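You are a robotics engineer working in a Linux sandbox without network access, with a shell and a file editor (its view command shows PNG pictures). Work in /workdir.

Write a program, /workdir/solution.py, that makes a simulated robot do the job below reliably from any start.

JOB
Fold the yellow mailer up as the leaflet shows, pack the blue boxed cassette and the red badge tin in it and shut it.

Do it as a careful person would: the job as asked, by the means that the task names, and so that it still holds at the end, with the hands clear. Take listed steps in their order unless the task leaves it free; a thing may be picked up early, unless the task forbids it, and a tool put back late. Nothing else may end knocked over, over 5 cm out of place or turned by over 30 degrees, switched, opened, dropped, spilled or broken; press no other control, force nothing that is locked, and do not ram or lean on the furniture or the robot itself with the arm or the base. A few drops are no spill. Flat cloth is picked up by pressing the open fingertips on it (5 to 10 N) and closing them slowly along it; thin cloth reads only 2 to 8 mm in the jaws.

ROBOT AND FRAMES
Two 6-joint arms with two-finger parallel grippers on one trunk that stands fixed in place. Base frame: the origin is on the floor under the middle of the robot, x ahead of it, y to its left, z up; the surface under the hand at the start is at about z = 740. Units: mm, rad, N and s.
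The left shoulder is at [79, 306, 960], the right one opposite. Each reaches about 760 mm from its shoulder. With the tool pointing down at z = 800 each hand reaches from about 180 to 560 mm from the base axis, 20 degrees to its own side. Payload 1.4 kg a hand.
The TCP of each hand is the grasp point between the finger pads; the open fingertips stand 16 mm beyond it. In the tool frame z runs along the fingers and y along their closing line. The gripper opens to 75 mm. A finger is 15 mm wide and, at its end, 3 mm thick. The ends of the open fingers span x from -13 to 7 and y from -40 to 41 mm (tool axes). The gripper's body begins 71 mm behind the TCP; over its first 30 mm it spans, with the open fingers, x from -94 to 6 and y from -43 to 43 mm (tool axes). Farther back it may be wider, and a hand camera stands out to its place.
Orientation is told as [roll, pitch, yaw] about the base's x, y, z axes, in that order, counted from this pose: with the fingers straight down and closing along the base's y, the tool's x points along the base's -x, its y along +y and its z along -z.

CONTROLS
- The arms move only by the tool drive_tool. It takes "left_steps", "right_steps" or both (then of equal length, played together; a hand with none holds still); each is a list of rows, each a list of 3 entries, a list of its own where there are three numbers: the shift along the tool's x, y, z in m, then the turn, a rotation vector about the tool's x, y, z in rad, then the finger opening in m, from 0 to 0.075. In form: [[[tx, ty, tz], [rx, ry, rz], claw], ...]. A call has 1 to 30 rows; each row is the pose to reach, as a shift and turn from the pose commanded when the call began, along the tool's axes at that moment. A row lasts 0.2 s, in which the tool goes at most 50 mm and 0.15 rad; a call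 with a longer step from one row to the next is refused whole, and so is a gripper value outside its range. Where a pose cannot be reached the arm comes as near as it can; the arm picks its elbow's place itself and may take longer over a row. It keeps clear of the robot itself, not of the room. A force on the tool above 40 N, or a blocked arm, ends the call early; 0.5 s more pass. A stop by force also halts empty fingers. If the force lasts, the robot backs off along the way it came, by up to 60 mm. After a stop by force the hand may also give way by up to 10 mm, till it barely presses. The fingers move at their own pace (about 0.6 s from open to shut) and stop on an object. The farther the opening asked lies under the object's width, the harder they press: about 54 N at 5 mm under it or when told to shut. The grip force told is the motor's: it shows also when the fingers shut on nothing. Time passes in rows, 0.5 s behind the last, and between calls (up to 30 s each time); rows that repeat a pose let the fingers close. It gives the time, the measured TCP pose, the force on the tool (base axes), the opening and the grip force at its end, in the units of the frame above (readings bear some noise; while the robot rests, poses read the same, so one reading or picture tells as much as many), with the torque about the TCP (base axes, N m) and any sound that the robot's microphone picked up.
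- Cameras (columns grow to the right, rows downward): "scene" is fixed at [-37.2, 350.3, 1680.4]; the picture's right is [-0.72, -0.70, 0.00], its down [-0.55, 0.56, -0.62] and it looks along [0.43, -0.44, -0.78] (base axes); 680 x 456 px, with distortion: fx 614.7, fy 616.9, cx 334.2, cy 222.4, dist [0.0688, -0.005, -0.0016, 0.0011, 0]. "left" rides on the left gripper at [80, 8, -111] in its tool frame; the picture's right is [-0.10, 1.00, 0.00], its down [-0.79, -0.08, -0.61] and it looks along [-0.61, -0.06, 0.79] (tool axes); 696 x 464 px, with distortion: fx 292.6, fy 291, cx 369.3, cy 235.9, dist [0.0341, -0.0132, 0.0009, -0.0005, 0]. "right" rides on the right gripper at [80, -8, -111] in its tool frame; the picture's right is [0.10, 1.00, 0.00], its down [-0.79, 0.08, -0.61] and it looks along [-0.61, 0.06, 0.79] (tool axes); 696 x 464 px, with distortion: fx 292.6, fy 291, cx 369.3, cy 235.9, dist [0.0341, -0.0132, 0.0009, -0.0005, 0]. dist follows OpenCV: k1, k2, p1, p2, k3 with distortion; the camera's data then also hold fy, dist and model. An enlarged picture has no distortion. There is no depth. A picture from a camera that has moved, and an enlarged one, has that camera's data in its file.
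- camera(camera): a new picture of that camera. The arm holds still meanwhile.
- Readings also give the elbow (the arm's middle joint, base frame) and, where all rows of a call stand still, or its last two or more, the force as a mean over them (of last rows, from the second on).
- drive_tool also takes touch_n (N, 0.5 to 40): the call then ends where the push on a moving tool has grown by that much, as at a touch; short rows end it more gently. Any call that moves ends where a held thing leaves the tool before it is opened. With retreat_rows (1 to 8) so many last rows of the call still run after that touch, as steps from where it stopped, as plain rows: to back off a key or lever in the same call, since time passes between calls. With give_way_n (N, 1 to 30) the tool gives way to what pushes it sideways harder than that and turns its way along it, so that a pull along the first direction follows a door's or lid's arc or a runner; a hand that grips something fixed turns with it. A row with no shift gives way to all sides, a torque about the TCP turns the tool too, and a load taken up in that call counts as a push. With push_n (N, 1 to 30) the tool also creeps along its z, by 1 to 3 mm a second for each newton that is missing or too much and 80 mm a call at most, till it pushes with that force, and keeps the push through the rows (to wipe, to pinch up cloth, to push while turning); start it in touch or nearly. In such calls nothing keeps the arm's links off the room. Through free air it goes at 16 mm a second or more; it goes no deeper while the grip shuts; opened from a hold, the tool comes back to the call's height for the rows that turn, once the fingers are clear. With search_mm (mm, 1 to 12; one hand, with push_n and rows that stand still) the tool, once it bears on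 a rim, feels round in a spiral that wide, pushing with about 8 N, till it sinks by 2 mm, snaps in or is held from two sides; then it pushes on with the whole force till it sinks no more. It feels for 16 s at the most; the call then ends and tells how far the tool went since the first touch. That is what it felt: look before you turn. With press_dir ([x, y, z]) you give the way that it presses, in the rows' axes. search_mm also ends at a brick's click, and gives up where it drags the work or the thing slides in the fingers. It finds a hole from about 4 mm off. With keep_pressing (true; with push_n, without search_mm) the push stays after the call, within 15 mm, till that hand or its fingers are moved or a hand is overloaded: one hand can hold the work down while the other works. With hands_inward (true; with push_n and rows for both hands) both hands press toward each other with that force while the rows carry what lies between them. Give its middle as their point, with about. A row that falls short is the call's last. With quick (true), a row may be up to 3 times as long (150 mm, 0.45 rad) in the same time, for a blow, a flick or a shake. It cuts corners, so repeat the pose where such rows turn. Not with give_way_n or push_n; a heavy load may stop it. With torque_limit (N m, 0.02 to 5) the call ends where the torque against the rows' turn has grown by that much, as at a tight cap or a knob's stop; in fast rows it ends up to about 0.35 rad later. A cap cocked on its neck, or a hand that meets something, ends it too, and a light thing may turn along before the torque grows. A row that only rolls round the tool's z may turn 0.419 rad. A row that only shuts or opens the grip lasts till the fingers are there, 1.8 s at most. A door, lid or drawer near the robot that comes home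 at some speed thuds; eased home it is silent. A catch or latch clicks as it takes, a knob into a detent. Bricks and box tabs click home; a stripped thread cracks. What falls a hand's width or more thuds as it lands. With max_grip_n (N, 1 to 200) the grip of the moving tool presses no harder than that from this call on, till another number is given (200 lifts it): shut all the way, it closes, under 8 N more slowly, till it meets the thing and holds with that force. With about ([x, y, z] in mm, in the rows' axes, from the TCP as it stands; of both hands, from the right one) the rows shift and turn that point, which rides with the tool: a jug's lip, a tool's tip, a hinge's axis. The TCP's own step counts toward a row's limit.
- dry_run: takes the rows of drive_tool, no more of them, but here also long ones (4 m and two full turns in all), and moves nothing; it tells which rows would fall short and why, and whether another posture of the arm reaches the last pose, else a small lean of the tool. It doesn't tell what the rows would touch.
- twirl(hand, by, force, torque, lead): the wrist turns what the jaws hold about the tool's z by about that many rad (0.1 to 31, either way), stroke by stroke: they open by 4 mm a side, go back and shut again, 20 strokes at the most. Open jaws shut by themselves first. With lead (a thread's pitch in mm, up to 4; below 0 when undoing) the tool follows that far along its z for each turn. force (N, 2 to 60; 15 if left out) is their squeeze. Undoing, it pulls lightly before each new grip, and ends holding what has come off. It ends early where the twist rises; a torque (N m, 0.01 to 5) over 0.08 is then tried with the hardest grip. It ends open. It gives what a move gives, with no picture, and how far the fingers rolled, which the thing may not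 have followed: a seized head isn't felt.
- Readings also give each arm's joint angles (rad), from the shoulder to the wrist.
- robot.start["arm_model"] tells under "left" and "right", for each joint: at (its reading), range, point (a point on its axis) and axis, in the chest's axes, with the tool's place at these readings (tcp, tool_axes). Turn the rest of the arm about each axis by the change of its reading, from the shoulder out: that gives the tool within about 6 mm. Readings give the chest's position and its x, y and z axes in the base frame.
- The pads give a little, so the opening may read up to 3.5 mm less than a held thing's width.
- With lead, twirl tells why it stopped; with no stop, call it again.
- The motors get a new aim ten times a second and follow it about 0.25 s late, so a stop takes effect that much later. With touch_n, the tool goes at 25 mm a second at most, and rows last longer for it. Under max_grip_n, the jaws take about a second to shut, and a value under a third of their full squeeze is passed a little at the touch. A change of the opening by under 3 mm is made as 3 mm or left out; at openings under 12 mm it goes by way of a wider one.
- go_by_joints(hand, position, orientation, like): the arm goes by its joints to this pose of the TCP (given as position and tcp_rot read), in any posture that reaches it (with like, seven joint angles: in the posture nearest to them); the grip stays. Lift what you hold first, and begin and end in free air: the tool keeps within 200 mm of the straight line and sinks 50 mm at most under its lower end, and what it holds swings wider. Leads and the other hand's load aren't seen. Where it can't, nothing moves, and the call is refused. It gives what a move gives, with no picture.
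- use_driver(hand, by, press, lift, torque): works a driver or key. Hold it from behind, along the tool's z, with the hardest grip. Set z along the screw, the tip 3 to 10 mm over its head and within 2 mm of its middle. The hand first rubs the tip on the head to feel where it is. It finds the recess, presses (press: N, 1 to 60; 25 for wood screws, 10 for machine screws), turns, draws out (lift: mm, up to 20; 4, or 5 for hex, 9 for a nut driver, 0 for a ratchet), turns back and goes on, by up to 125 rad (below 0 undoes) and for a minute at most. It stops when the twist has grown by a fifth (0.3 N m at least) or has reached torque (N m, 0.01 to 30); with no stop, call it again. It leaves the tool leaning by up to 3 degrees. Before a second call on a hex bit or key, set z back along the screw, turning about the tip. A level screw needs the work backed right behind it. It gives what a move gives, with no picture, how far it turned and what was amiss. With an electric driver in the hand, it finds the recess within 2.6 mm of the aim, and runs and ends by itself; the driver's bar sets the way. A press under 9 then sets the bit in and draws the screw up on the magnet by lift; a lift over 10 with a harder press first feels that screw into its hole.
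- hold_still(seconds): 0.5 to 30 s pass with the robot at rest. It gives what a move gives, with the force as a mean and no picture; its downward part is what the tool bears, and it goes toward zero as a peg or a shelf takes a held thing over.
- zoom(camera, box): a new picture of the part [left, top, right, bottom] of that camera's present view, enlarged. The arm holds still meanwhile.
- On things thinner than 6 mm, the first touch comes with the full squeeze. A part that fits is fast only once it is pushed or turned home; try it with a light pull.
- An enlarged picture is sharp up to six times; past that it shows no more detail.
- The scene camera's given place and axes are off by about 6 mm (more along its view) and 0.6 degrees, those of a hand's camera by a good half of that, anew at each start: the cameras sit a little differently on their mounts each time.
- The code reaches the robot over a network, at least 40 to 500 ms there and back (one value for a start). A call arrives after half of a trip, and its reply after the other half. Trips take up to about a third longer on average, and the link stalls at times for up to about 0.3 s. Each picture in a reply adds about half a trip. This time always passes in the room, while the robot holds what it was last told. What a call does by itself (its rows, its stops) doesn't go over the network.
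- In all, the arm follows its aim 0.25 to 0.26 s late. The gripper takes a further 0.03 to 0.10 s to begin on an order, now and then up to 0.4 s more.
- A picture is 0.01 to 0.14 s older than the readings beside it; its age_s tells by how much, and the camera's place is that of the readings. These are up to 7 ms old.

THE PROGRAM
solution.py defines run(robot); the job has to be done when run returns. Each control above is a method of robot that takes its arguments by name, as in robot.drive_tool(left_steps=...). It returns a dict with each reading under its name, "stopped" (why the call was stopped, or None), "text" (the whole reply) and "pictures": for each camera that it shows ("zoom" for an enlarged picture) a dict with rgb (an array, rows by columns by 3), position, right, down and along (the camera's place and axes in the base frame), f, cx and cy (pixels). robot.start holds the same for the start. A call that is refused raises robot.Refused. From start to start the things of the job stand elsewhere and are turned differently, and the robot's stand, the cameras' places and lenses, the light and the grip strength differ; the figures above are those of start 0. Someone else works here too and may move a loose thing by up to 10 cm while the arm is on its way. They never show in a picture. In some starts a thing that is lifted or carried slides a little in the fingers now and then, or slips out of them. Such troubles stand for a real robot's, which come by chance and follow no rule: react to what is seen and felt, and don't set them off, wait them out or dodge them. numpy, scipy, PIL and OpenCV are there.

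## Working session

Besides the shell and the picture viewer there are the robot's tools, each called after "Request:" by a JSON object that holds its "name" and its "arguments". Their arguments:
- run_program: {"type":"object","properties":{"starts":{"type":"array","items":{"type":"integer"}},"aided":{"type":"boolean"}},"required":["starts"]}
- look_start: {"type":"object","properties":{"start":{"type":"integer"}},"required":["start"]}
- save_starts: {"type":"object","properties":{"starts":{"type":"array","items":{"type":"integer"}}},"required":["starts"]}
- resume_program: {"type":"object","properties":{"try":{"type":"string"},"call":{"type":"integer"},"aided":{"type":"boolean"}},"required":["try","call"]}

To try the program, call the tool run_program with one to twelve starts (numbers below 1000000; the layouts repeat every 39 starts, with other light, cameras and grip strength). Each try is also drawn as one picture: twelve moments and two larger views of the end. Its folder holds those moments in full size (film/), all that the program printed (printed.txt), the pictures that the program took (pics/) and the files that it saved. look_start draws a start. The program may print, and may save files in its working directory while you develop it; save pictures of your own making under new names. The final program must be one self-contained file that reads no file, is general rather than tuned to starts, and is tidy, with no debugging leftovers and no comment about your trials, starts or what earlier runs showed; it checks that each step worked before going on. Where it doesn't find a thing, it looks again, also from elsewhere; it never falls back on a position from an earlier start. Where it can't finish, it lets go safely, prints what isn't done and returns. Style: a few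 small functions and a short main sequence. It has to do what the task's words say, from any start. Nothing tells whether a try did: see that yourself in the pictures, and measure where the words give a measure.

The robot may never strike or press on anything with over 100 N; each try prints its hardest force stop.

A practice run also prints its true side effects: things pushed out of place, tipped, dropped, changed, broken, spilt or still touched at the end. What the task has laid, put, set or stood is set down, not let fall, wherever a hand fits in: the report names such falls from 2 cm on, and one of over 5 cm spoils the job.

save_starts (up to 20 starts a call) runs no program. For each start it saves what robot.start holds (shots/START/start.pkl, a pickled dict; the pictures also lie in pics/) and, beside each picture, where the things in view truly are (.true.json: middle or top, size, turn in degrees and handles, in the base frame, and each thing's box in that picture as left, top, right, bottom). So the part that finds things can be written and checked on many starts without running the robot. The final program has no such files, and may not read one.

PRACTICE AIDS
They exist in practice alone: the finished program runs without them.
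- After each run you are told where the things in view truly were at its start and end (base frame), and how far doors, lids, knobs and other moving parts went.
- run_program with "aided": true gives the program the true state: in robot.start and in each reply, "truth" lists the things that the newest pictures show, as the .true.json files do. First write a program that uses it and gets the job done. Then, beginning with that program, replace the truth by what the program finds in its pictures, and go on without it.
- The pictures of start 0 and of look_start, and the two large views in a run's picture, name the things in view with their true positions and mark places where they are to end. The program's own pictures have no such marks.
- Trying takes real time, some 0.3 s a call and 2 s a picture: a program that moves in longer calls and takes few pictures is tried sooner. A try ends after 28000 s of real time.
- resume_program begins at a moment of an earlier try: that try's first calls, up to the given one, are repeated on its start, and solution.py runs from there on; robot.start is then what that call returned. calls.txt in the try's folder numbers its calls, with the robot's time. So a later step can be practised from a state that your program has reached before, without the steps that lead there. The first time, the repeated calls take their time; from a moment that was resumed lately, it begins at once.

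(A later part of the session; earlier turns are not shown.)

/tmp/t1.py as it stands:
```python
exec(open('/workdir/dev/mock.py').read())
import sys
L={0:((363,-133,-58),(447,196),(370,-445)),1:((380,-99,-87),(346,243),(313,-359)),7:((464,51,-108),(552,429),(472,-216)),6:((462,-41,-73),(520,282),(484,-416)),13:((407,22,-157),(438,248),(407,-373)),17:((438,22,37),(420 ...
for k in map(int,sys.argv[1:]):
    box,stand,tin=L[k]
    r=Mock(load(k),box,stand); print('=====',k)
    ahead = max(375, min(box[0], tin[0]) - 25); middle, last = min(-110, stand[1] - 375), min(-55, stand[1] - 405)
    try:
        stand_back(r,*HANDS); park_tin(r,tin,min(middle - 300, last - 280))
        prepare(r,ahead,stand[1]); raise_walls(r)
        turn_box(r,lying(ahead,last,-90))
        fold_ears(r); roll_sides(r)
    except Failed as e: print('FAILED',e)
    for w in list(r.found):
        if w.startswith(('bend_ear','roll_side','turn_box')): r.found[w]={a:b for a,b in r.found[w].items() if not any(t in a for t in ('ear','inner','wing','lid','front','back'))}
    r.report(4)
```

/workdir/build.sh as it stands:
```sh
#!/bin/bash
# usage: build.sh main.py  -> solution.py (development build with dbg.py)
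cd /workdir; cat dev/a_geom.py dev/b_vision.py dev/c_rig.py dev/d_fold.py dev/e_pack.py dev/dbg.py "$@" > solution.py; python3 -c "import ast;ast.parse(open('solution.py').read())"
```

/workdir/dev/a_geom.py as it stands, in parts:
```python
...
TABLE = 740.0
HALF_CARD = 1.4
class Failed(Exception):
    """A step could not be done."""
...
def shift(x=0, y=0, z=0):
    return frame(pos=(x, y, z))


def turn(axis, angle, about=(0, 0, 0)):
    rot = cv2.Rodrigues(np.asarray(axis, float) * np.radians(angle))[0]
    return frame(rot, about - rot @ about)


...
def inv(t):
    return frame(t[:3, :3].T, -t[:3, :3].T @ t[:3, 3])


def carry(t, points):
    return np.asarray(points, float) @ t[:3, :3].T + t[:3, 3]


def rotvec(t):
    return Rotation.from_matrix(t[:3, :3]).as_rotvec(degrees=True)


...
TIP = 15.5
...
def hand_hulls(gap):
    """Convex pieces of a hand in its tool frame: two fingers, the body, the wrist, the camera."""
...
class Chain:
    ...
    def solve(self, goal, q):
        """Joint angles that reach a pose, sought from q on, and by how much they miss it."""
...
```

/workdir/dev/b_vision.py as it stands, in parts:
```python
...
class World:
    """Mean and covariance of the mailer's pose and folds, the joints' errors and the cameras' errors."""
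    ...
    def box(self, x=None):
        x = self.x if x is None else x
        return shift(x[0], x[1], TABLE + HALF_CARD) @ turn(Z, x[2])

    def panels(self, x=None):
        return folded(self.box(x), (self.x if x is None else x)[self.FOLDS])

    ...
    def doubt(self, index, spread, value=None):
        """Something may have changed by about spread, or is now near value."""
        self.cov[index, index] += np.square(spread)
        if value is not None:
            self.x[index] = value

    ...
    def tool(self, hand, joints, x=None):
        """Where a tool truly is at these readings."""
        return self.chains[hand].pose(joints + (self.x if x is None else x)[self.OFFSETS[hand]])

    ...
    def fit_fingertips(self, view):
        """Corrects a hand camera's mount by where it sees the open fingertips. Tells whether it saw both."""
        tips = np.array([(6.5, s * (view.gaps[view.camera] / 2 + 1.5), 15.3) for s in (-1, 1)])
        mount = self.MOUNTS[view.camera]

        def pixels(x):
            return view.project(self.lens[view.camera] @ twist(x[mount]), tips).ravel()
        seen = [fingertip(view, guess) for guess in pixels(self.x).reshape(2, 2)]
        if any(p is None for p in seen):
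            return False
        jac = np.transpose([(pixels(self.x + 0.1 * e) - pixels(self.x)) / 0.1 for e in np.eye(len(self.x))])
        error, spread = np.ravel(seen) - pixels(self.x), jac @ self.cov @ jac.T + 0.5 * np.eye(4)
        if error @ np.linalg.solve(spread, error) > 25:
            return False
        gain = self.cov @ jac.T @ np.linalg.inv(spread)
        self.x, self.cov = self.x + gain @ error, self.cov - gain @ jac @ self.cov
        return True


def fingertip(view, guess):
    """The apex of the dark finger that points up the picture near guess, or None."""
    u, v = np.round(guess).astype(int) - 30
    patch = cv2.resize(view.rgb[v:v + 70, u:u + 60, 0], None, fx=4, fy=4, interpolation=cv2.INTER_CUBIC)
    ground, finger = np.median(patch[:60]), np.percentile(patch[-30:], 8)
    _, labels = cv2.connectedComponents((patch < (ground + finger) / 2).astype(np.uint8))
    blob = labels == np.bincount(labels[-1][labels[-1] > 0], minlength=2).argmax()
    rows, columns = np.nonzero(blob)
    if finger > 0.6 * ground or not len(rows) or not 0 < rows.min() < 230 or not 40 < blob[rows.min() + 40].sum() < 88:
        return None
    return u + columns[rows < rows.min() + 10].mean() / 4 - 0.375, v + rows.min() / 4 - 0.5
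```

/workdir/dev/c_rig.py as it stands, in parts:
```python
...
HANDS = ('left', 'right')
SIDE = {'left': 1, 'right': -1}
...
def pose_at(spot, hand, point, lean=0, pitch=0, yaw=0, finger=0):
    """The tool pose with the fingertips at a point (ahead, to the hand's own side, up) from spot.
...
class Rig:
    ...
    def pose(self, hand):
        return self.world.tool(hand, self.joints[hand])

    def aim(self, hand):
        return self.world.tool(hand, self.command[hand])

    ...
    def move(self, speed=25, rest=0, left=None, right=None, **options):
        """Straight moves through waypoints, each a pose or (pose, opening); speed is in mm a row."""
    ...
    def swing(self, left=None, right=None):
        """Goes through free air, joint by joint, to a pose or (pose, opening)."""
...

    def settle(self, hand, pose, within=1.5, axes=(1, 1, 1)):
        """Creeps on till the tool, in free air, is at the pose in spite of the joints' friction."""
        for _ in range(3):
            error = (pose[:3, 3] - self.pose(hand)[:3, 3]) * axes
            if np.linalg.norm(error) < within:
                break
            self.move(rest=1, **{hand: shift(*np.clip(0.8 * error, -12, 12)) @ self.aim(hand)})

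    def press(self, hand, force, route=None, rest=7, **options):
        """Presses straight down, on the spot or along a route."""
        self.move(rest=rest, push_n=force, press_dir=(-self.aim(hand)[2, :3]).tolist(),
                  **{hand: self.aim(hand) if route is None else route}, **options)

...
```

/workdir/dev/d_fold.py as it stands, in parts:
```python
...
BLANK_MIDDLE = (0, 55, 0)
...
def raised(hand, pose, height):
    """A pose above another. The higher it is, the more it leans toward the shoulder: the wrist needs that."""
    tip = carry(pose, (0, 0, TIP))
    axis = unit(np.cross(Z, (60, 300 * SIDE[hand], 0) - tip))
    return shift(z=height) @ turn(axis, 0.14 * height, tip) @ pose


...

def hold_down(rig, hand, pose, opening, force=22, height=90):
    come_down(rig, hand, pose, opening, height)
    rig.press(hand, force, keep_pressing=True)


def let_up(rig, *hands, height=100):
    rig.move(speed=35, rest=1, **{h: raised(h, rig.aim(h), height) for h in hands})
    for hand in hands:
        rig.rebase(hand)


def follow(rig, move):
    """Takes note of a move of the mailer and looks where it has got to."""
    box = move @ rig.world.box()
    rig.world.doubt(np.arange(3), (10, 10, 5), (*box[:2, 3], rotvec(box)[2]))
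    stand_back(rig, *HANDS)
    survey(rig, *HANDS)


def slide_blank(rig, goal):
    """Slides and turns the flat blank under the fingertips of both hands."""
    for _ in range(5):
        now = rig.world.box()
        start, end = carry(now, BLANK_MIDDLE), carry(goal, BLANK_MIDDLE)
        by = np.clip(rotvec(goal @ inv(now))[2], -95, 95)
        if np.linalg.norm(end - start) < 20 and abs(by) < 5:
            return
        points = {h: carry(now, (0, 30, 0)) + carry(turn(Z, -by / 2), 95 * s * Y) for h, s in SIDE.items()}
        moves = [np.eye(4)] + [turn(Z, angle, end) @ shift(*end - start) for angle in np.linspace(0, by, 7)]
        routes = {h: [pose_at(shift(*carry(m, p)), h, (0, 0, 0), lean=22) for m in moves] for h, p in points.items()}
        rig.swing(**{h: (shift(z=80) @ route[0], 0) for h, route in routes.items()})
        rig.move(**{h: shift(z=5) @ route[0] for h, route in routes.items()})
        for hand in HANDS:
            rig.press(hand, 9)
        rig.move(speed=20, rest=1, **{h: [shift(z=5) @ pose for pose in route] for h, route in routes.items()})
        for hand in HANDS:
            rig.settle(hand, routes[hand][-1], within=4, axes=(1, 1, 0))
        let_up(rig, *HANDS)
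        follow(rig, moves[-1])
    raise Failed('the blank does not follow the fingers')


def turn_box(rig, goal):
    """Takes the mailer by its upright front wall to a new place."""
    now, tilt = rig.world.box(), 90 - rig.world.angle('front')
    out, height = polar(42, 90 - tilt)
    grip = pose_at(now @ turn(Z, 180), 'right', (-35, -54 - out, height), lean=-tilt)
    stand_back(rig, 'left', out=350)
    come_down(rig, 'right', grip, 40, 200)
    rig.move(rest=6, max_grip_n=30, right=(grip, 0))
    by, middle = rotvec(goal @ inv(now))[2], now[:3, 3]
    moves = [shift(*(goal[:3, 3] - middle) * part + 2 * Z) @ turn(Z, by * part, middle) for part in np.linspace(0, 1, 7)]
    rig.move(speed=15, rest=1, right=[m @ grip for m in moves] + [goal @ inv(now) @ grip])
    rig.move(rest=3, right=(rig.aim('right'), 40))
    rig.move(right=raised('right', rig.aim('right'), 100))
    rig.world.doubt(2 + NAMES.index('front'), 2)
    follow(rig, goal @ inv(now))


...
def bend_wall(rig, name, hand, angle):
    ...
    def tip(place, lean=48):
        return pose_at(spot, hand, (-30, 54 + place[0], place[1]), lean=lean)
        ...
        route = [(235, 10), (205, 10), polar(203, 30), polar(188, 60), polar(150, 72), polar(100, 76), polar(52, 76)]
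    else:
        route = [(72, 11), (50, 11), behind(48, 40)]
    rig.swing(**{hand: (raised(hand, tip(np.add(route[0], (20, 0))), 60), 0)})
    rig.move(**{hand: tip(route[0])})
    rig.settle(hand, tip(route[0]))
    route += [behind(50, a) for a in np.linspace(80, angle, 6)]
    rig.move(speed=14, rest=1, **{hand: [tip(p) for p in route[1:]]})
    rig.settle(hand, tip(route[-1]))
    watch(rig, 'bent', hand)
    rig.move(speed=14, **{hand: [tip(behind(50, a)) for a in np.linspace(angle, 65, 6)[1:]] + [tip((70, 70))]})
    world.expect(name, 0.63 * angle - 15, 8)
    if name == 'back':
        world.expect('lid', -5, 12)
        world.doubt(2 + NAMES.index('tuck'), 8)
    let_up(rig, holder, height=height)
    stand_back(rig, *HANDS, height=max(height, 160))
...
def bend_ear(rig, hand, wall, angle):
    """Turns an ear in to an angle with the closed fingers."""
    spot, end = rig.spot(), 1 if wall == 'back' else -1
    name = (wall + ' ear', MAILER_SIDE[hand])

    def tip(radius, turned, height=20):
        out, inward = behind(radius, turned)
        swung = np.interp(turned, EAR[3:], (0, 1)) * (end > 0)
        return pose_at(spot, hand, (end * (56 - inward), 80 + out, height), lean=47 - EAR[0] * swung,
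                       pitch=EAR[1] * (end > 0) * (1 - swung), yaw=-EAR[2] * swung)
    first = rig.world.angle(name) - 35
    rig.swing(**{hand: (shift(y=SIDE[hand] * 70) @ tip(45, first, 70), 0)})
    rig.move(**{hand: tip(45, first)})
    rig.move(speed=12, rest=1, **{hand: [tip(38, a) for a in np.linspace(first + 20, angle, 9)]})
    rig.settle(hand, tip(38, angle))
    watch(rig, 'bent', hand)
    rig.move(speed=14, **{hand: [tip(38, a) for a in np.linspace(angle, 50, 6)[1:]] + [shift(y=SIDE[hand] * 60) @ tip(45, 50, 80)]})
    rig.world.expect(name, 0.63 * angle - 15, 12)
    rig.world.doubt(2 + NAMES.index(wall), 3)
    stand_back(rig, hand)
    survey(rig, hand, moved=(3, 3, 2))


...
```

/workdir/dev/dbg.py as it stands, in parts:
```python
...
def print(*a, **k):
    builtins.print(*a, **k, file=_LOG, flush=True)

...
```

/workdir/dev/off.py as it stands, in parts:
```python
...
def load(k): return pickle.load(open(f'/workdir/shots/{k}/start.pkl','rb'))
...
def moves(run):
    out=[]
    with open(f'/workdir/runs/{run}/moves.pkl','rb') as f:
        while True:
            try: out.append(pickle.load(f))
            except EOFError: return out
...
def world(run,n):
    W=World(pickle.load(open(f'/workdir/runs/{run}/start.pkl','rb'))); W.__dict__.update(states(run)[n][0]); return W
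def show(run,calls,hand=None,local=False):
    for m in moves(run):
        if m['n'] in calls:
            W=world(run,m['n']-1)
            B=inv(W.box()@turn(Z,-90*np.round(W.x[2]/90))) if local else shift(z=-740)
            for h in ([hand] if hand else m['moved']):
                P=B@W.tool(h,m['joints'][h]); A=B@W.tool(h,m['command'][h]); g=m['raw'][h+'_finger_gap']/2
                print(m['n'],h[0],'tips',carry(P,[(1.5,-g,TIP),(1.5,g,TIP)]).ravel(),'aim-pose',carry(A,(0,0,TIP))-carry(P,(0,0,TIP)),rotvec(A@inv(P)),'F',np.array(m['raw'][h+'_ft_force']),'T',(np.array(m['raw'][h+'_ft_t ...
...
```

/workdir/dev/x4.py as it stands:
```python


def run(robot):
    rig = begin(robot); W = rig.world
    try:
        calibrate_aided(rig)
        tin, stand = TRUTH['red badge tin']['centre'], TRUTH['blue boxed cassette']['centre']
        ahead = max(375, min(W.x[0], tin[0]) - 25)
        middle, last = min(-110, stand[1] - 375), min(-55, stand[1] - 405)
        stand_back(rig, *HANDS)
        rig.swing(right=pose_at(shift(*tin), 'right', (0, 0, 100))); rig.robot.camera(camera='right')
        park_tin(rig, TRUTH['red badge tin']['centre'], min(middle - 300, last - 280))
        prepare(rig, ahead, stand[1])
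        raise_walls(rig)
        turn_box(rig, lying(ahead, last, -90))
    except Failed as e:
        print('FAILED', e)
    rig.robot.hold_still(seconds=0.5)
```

```bash
cd /workdir; cat runs/019_start13/log.txt
```

```text
[False, True] [530 590] [ 403.8   23.8 -154.4]
[True, False] [470 609] [ 405.2   25.5 -155.8]
[False, True] [279 301] [ 405.9   26.7 -155.7]
[-1.6 -0.3  0.   1.7 -2.  -1.4  2.8  0.7  4.5  0.2  0.1 -0. ] [-0.9  0.1  0.1 -0.6 -2.4  1.9 -0.8 -1.9  1.2 -0.1  0.1 -0.1]
[35] fit4 lr found [ 21 824] box [ 351.8 -123.7  -86.8] err [ 38.8 -19.7  40.2] tilt 0 OVERRIDE
[48] fit5 lr found [581 696] box [ 312.4 -122.4 -106.9] err [4.4 2.6 1.1] tilt 0
[62] fit6 lr found [626 741] box [ 320.2 -129.2  -97.8] err [4.2 3.8 1.2] tilt 0
[76] fit7 lr found [651 748] box [ 322.2 -127.7  -94. ] err [3.2 4.3 1. ] tilt 0
[79] fit8 r found [ 36 223] box [ 321.5 -125.7  -93.9] err [2.5 6.3 1.1] tilt 0
[90] pinched r tips [  -2. -191.   48.   -7. -157.    5.] aim-pose [3. 9. 7.] F [-1.  1. 12.] gap 55.2 innerR=53 [([311.0, -138.0, 742.0], -93.0, 0)]
[94] fit9 r found [173 183] box [ 311.9 -129.8  -91.5] err [0.9 6.2 1.5] tilt 0 topR 4/-1! innerR 19/24!
[96] fit10 r found [133 147] box [ 315.3 -126.6  -91.6] err [4.3 9.4 1.4] tilt 0
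[107] pinched r tips [ -0. 157.   2.  -0. 188.  46.] aim-pose [  1. -10.   9.] F [ 0. -2. 13.] gap 53.5 topL=-3 innerL=13 [([312.0, -136.0, 742.0], -93.0, 0)]
[111] fit11 r found [113 126] box [ 315.8 -124.5  -91.6] err [ 3.8 11.5  1.4] tilt 0 topL 4/-1! innerL 13/16
[125] fit12 lr found [ 65 706] box [408.2 -62.7 179.1] err [ 78.2  -1.7 -33.9] tilt 0 OVERRIDE innerL 13/17
[139] fit13 lr found [ 23 630] box [384.4 -65.  179.2] err [ 38.4   0.  -23.8] tilt 0 OVERRIDE innerL 13/17
[155] fit14 lr found [511 613] box [359.2 -59.1 198.9] err [4.2 6.9 1.9] tilt 0
[169] fit15 lr found [486 610] box [363.9 -63.5 192.3] err [4.9 7.5 1.3] tilt 0
[184] fit16 lr found [488 609] box [369.7 -65.7 189.1] err [4.7 7.3 1.1] tilt 0
FAILED the blank does not follow the fingers
```

```bash
cd /workdir && python3 - <<'E'
exec(open('/workdir/dev/off.py').read())
def brief(run,calls):
    for m in moves(run):
        if m['n'] in calls:
            W=world(run,m['n']-1); s=''
            for h in HANDS:
                P=W.tool(h,m['joints'][h]); A=W.tool(h,m['command'][h])
                s+=f" {h[0]}{'*' if h in m['moved'] else ' '} {(carry(P,(1.5,0,TIP))-(0,0,740)).round()} lag {(carry(A,(0,0,TIP))-carry(P,(0,0,TIP))).round()} F {np.round(m['raw'][h+'_ft_force'])}"
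            print(m['n'],s,'push' if 'push_n' in m['opts'] else '')
brief('019_start13',list(range(25,31))+list(range(127,135))+list(range(157,165)))
show('019_start13',range(98,108),local=True)
E
```

```text
25  l* [328. -59.   7.] lag [-23.  13.  -0.] F [ 7.  8. 15.] r* [ 397. -205.    2.] lag [11. -1.  5.] F [-7. -3.  8.] 
26  l* [321. -58.   7.] lag [-28.  22.  -1.] F [ 8. -1.  9.] r  [ 397. -203.    2.] lag [10. -2.  5.] F [-6. -2.  7.] 
27  l* [307. -53.   8.] lag [-26.  25.  -1.] F [ 7. -3.  7.] r  [ 397. -202.    2.] lag [10. -4.  5.] F [-4. -0.  5.] 
28  l* [302. -50.   8.] lag [-22.  26.  -1.] F [ 5. -5.  4.] r  [ 397. -202.    2.] lag [10. -4.  5.] F [-5.  0.  6.] 
29  l  [300. -49.   7.] lag [-20.  25.  -1.] F [ 5. -4.  6.] r* [ 407. -204.    1.] lag [ 8. -4.  5.] F [-7.  1.  4.] 
30  l* [281. -23.  92.] lag [-1. -0. 14.] F [ 4. -5. -2.] r* [ 413. -209.   95.] lag [ 2.  0. 11.] F [ 7.  1. -1.] 
127  l* [317.   5.  10.] lag [ 3. -0. -3.] F [0. 1. 3.] r* [ 369. -177.   10.] lag [ 4. -0. -3.] F [-2. -0.  3.] 
128  l* [316.   3.   6.] lag [3. 2. 1.] F [3. 2. 9.] r  [ 370. -176.    8.] lag [ 4. -1. -1.] F [3. 0. 0.] push
129  l  [317.   3.   6.] lag [3. 2. 1.] F [2. 3. 9.] r* [ 369. -175.    1.] lag [ 4. -2.  5.] F [ 2. -3.  9.] push
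130  l* [396. -14.   6.] lag [12.  4.  0.] F [-9.  4.  6.] r* [ 371. -187.    1.] lag [-17.  -5.   5.] F [ 7. -4. 10.] 
131  l* [405. -13.   7.] lag [12.  6. -0.] F [-9.  4.  6.] r  [ 371. -186.    1.] lag [-17.  -6.   5.] F [ 5. -3. 11.] 
132  l  [406. -13.   7.] lag [11.  6. -0.] F [-7.  2.  5.] r* [ 364. -187.    1.] lag [-22. -10.   5.] F [8. 0. 8.] 
133  l  [407. -13.   6.] lag [10.  6.  0.] F [-6.  1.  5.] r* [ 355. -189.    2.] lag [-20. -11.   5.] F [7. 1. 4.] 
134  l* [414.  -5.  96.] lag [ 3. -2. 11.] F [ 6. -5. -2.] r* [ 337. -200.   96.] lag [-2.  0. 10.] F [ 5.  1. -2.] 
157  l* [349.   8.   7.] lag [ 4. -2. -1.] F [-4.  2.  3.] r* [ 380. -181.    9.] lag [ 5.  0. -3.] F [-4. -1.  6.] 
158  l* [348.   7.   5.] lag [ 6. -1.  1.] F [-2.  6. 11.] r  [ 384. -181.    7.] lag [ 0. -0. -1.] F [-1. -0.  2.] push
159  l  [348.   7.   5.] lag [ 6. -0.  1.] F [-2.  5. 11.] r* [ 382. -180.    2.] lag [ 2. -1.  5.] F [ 5. -3.  8.] push
160  l* [381.  -7.   6.] lag [16. -1.  0.] F [-10.   6.   8.] r* [ 380. -188.    1.] lag [-15.  -7.   5.] F [ 7. -2.  6.] 
161  l* [396.  -9.   6.] lag [12.  1.  0.] F [-9.  5.  6.] r  [ 380. -188.    1.] lag [-15.  -7.   5.] F [ 6. -2.  7.] 
162  l  [397. -10.   6.] lag [11.  2.  0.] F [-8.  3.  6.] r* [ 374. -189.    1.] lag [-20. -10.   5.] F [7. 1. 6.] 
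163  l  [399. -11.   6.] lag [9. 3. 0.] F [-6.  2.  6.] r* [ 367. -193.    2.] lag [-19. -10.   5.] F [7. 2. 5.] 
164  l* [407.  -4.  96.] lag [ 1. -4. 10.] F [ 7. -5. -2.] r* [ 351. -205.   96.] lag [-3.  2. 10.] F [ 6. -0. -2.] 
98 r tips [  1.2 146.8  10.2   0.4 221.8   8.4] aim-pose [-0.8 -3.8 -1.5] [-1.   0.5 -0.6] F [-5.7 -6.1  1.5] T [7. 2. 6.] 
99 r tips [ -2.5 139.9   8.1  -3.1 214.8   4.8] aim-pose [2.2 0.2 0.2] [ 0.1 -0.4 -0.5] F [2.7 3.9 0.7] T [-1. 10.  7.] 
100 r tips [  1.5 144.6  10.2   0.9 219.5   7.7] aim-pose [ 0.4 -2.  -1.2] [-0.5  0.1 -0.5] F [-6.5 -8.5  1.2] T [4. 2. 5.] 
101 r tips [  0.5 142.8   9.2  -0.1 217.8   6.5] aim-pose [ 0.5 -1.4 -1. ] [-0.3 -0.1 -0.5] F [0.9 1.8 0.8] T [2. 6. 1.] 
102 r tips [ -3.3 142.    2.4  -3.8 216.8  -0. ] aim-pose [ 4.3 -0.5  5.7] [-0.5 -1.6 -0.3] F [ 5.2  2.5 21.3] T [-13.   3.   0.] 
103 r tips [ -2.7 141.7   1.7  -2.7 210.   -0.7] aim-pose [ 3.4 -0.7  6.6] [-0.4 -1.6  0. ] F [ 2.3  4.7 21.3] T [-71.  10.   5.] 
104 r tips [ -3.8 141.9   1.1  -3.7 209.4  10.7] aim-pose [ 4.4 -0.8  7.3] [-0.1 -1.6 -0.2] F [ 1.4  1.1 25.3] T [-86.  -1.  15.] 
105 r tips [ -1.7 155.4   3.2  -0.9 200.8  34.2] aim-pose [ 2.  -8.6  6.7] [-3.3 -2.  -0.3] F [ 2.  -3.5 19.3] T [-56.   9.   1.] 
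106 r tips [ -0.2 156.7   2.4  -0.4 188.   45.8] aim-pose [ 1.  -9.9  9.5] [-4.2 -0.8 -1.3] F [ 0.2 -1.9 13.1] T [-21.   2.  -2.] 
```

```bash
cd /workdir && python3 - <<'E'
exec(open('/workdir/dev/off.py').read())
rows=[]
for run in ('018_start13','019_start13','016_start3'):
    M=moves(run); ch=World(load(13 if '13' in run else 3)).chains
    for a,b in zip(M,M[1:]):
        if b['n']!=a['n']+1 or a['opts'] or b['opts'] or len(b['moved'])>1: continue
        h=b['moved'][0]; p=lambda m,k: carry(ch[h].pose(m[k][h]),(0,0,TIP))
        da=p(b,'command')-p(a,'command'); dp=p(b,'joints')-p(a,'joints'); lag=p(a,'command')-p(a,'joints')
        if 0<np.linalg.norm(da)<7 and np.linalg.norm(lag)<8:
            rows.append((da,lag,dp)); 
            if run[:3]=='019' and len(rows)%2: print(b['n'],'da',da,'lag',lag,'dp',dp, 'newlag',lag+da-dp)
R=np.array(rows); print(len(R))
for ax in range(3):
    A=R[:,:2,ax]; c=np.linalg.lstsq(A,R[:,2,ax],rcond=None)[0]; print(ax,c.round(2).tolist(),(A@c-R[:,2,ax]).std().round(2))
E
```

```text
82 da [ 2.1 -0.6 -0.2] lag [ 2.6 -0.8 -0.2] dp [ 5.  -0.4  0.1] newlag [-0.3 -0.9 -0.5]
84 da [-1.8  0.1 -0.3] lag [-2.2 -0.8 -0.8] dp [-4.7  0.3 -0.8] newlag [ 0.7 -1.  -0.2]
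100 da [2.3 2.4 1.1] lag [2.2 0.2 0.2] dp [4.1 4.7 2.5] newlag [ 0.4 -2.  -1.1]
19
0 [1.43, 0.34] 1.12
1 [1.56, 0.32] 0.73
2 [0.27, 1.03] 0.93
```

```bash
cd /workdir && python3 - <<'E'
s=open('dev/b_vision.py').read()
a=s.index("        jac = np.transpose([(pixels(self.x + 0.1 * e)"); b=s.index("def fingertip(")
s=s[:a]+'''        return self.correct(pixels, np.ravel(seen), 0.7)

    def touched(self, hand, joints, gap, height):
        """Corrects an arm's errors by the height at which its fingertips bear on something."""
        ends = np.concatenate([finger[:4] for finger in hand_hulls(gap)[:2]])
        self.correct(lambda x: carry(self.tool(hand, joints, x), ends)[:, 2].min(keepdims=True), height, 0.8)

    def correct(self, predict, seen, noise):
        """Takes in a measurement unless it is implausible."""
        now = predict(self.x)
        jac = np.transpose([(predict(self.x + 0.1 * e) - now) / 0.1 for e in np.eye(len(self.x))])
        error, spread = seen - now, jac @ self.cov @ jac.T + noise ** 2 * np.eye(len(now))
        if error @ np.linalg.solve(spread, error) > 25:
            return False
        gain = self.cov @ jac.T @ np.linalg.inv(spread)
        self.x, self.cov = self.x + gain @ error, self.cov - gain @ jac @ self.cov
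        return True


'''+s[b:]
open('dev/b_vision.py','w').write(s)
s=open('dev/c_rig.py').read()
a=s.index('    def settle('); b=s.index('    def press(')
s=s[:a]+'''    def settle(self, hand, pose, within=2, gain=0.5):
        """Creeps on till the tool is at the pose. In free air it overshoots; against a load the gain may be 1."""
        for _ in range(3):
            error = pose[:3, 3] - self.pose(hand)[:3, 3]
            if np.linalg.norm(error) < within:
                break
            self.move(rest=1, **{hand: shift(*np.clip(gain * error, -12, 12)) @ self.aim(hand)})

'''+s[b:]
open('dev/c_rig.py','w').write(s)
s=open('dev/d_fold.py').read()
a=s.index('def slide_blank'); b=s.index('def turn_box')
s=s[:a]+'''def slide_blank(rig, goal):
    """Slides and turns the flat blank, each hand's fingertips pressing on one of its small outlying panels."""
    spots = [(s * x, y, 0) for s in (1, -1) for x, y in ((102, -82), (128, 0), (102, 82), (98, 165))]
    for _ in range(7):
        now = rig.world.box()
        start, end = carry(now, BLANK_MIDDLE), carry(goal, BLANK_MIDDLE)
        by = np.clip(rotvec(goal @ inv(now))[2], -55, 55)
        if np.linalg.norm(end - start) < 20 and abs(by) < 6:
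            return
        moves = [np.eye(4)] + [turn(Z, angle, end) @ shift(*end - start) for angle in np.linspace(0, by, 5)]
        tracks = np.stack([carry(move @ now, spots) for move in moves], 1)
        stray = np.maximum(abs(tracks[..., 0] - end[0]).max(1) - 90, 0)
        routes = {h: [pose_at(shift(*point), h, (0, 0, 0), lean=22, pitch=12)
                      for point in tracks[np.argmax(s * tracks[..., 1].mean(1) - 3 * stray)]] for h, s in SIDE.items()}
        rig.swing(**{h: (raised(h, route[0], 80), 0) for h, route in routes.items()})
        rig.move(**{h: shift(z=6) @ route[0] for h, route in routes.items()})
        for hand in HANDS:
            bear_down(rig, hand, 9)
        rig.move(speed=20, rest=1, **{h: [rig.aim(h) @ inv(route[0]) @ route[0] if pose is route[0] else shift(z=6) @ pose for pose in route] for h, route in routes.items()})
        felt = np.diff([rig.pose(h)[:2, 3] for h in HANDS], axis=0), np.diff([routes[h][0][:2, 3] for h in HANDS], axis=0)
        let_up(rig, *HANDS)
        follow(rig, moves[-1])
    raise Failed('the blank does not follow the fingers')


'''+s[b:]
s=s.replace("[rig.aim(h) @ inv(route[0]) @ route[0] if pose is route[0] else shift(z=6) @ pose for pose in route]","[shift(z=6) @ pose for pose in route[1:]]")
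s=s.replace("        felt = np.diff([rig.pose(h)[:2, 3] for h in HANDS], axis=0), np.diff([routes[h][0][:2, 3] for h in HANDS], axis=0)\n","")
s=s.replace('''def hold_down(rig''','''def bear_down(rig, hand, force, **options):
    """Presses the fingertips on flat card, which also tells their true height."""
    rig.press(hand, force, **options)
    rig.world.touched(hand, rig.joints[hand], rig.gaps[hand], TABLE + 2 * HALF_CARD - force / 20)


def hold_down(rig''').replace("    rig.press(hand, force, keep_pressing=True)","    bear_down(rig, hand, force, keep_pressing=True)")
s=s.replace("    rig.settle(hand, tip(route[-1]))","    rig.settle(hand, tip(route[-1]), gain=1)").replace("rig.settle(hand, tip(38, angle))","rig.settle(hand, tip(38, angle), gain=1)")
s=s.replace("rig.world.doubt(np.arange(3), (10, 10, 5), (","rig.world.doubt(np.arange(3), (12, 12, 6), (")
open('dev/d_fold.py','w').write(s)
E
cat >> dev/mock.py <<'E'
World.touched=lambda *a: None
E
python3 /tmp/t1.py 0 6 7 17 12 1| grep -v "turn_box\|tuck\|release_base"; ./build.sh dev/x_common.py dev/x4.py
```

```text
===== 0
roll_side:241<roll_sides:296 l:body/cassette=-8
time 397.8 pics 26
===== 6
stand_back:21 r:J5=-6
roll_side:241<roll_sides:296 l:body/cassette=-9
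time 382.1 pics 26
===== 7
time 398.40000000000003 pics 26
===== 17
time 435.20000000000005 pics 30
===== 12
roll_side:241<roll_sides:296 l:body/cassette=-10
time 399.8 pics 26
===== 1
time 396.40000000000003 pics 26
```

```bash
cd /workdir && ls && wc -l dev/*.py
```

```text
build.sh
dev
montage.py
pics
runs
shots
solution.py
start0
  204 dev/a_geom.py
  258 dev/b_vision.py
   20 dev/base0.py
  138 dev/c_rig.py
  297 dev/d_fold.py
  168 dev/dbg.py
   16 dev/e_pack.py
   64 dev/flat.py
   28 dev/kin.py
   66 dev/mock.py
   38 dev/off.py
    7 dev/rect.py
   39 dev/x1.py
   48 dev/x2.py
   18 dev/x3.py
   18 dev/x4.py
   28 dev/x_common.py
 1455 total
```

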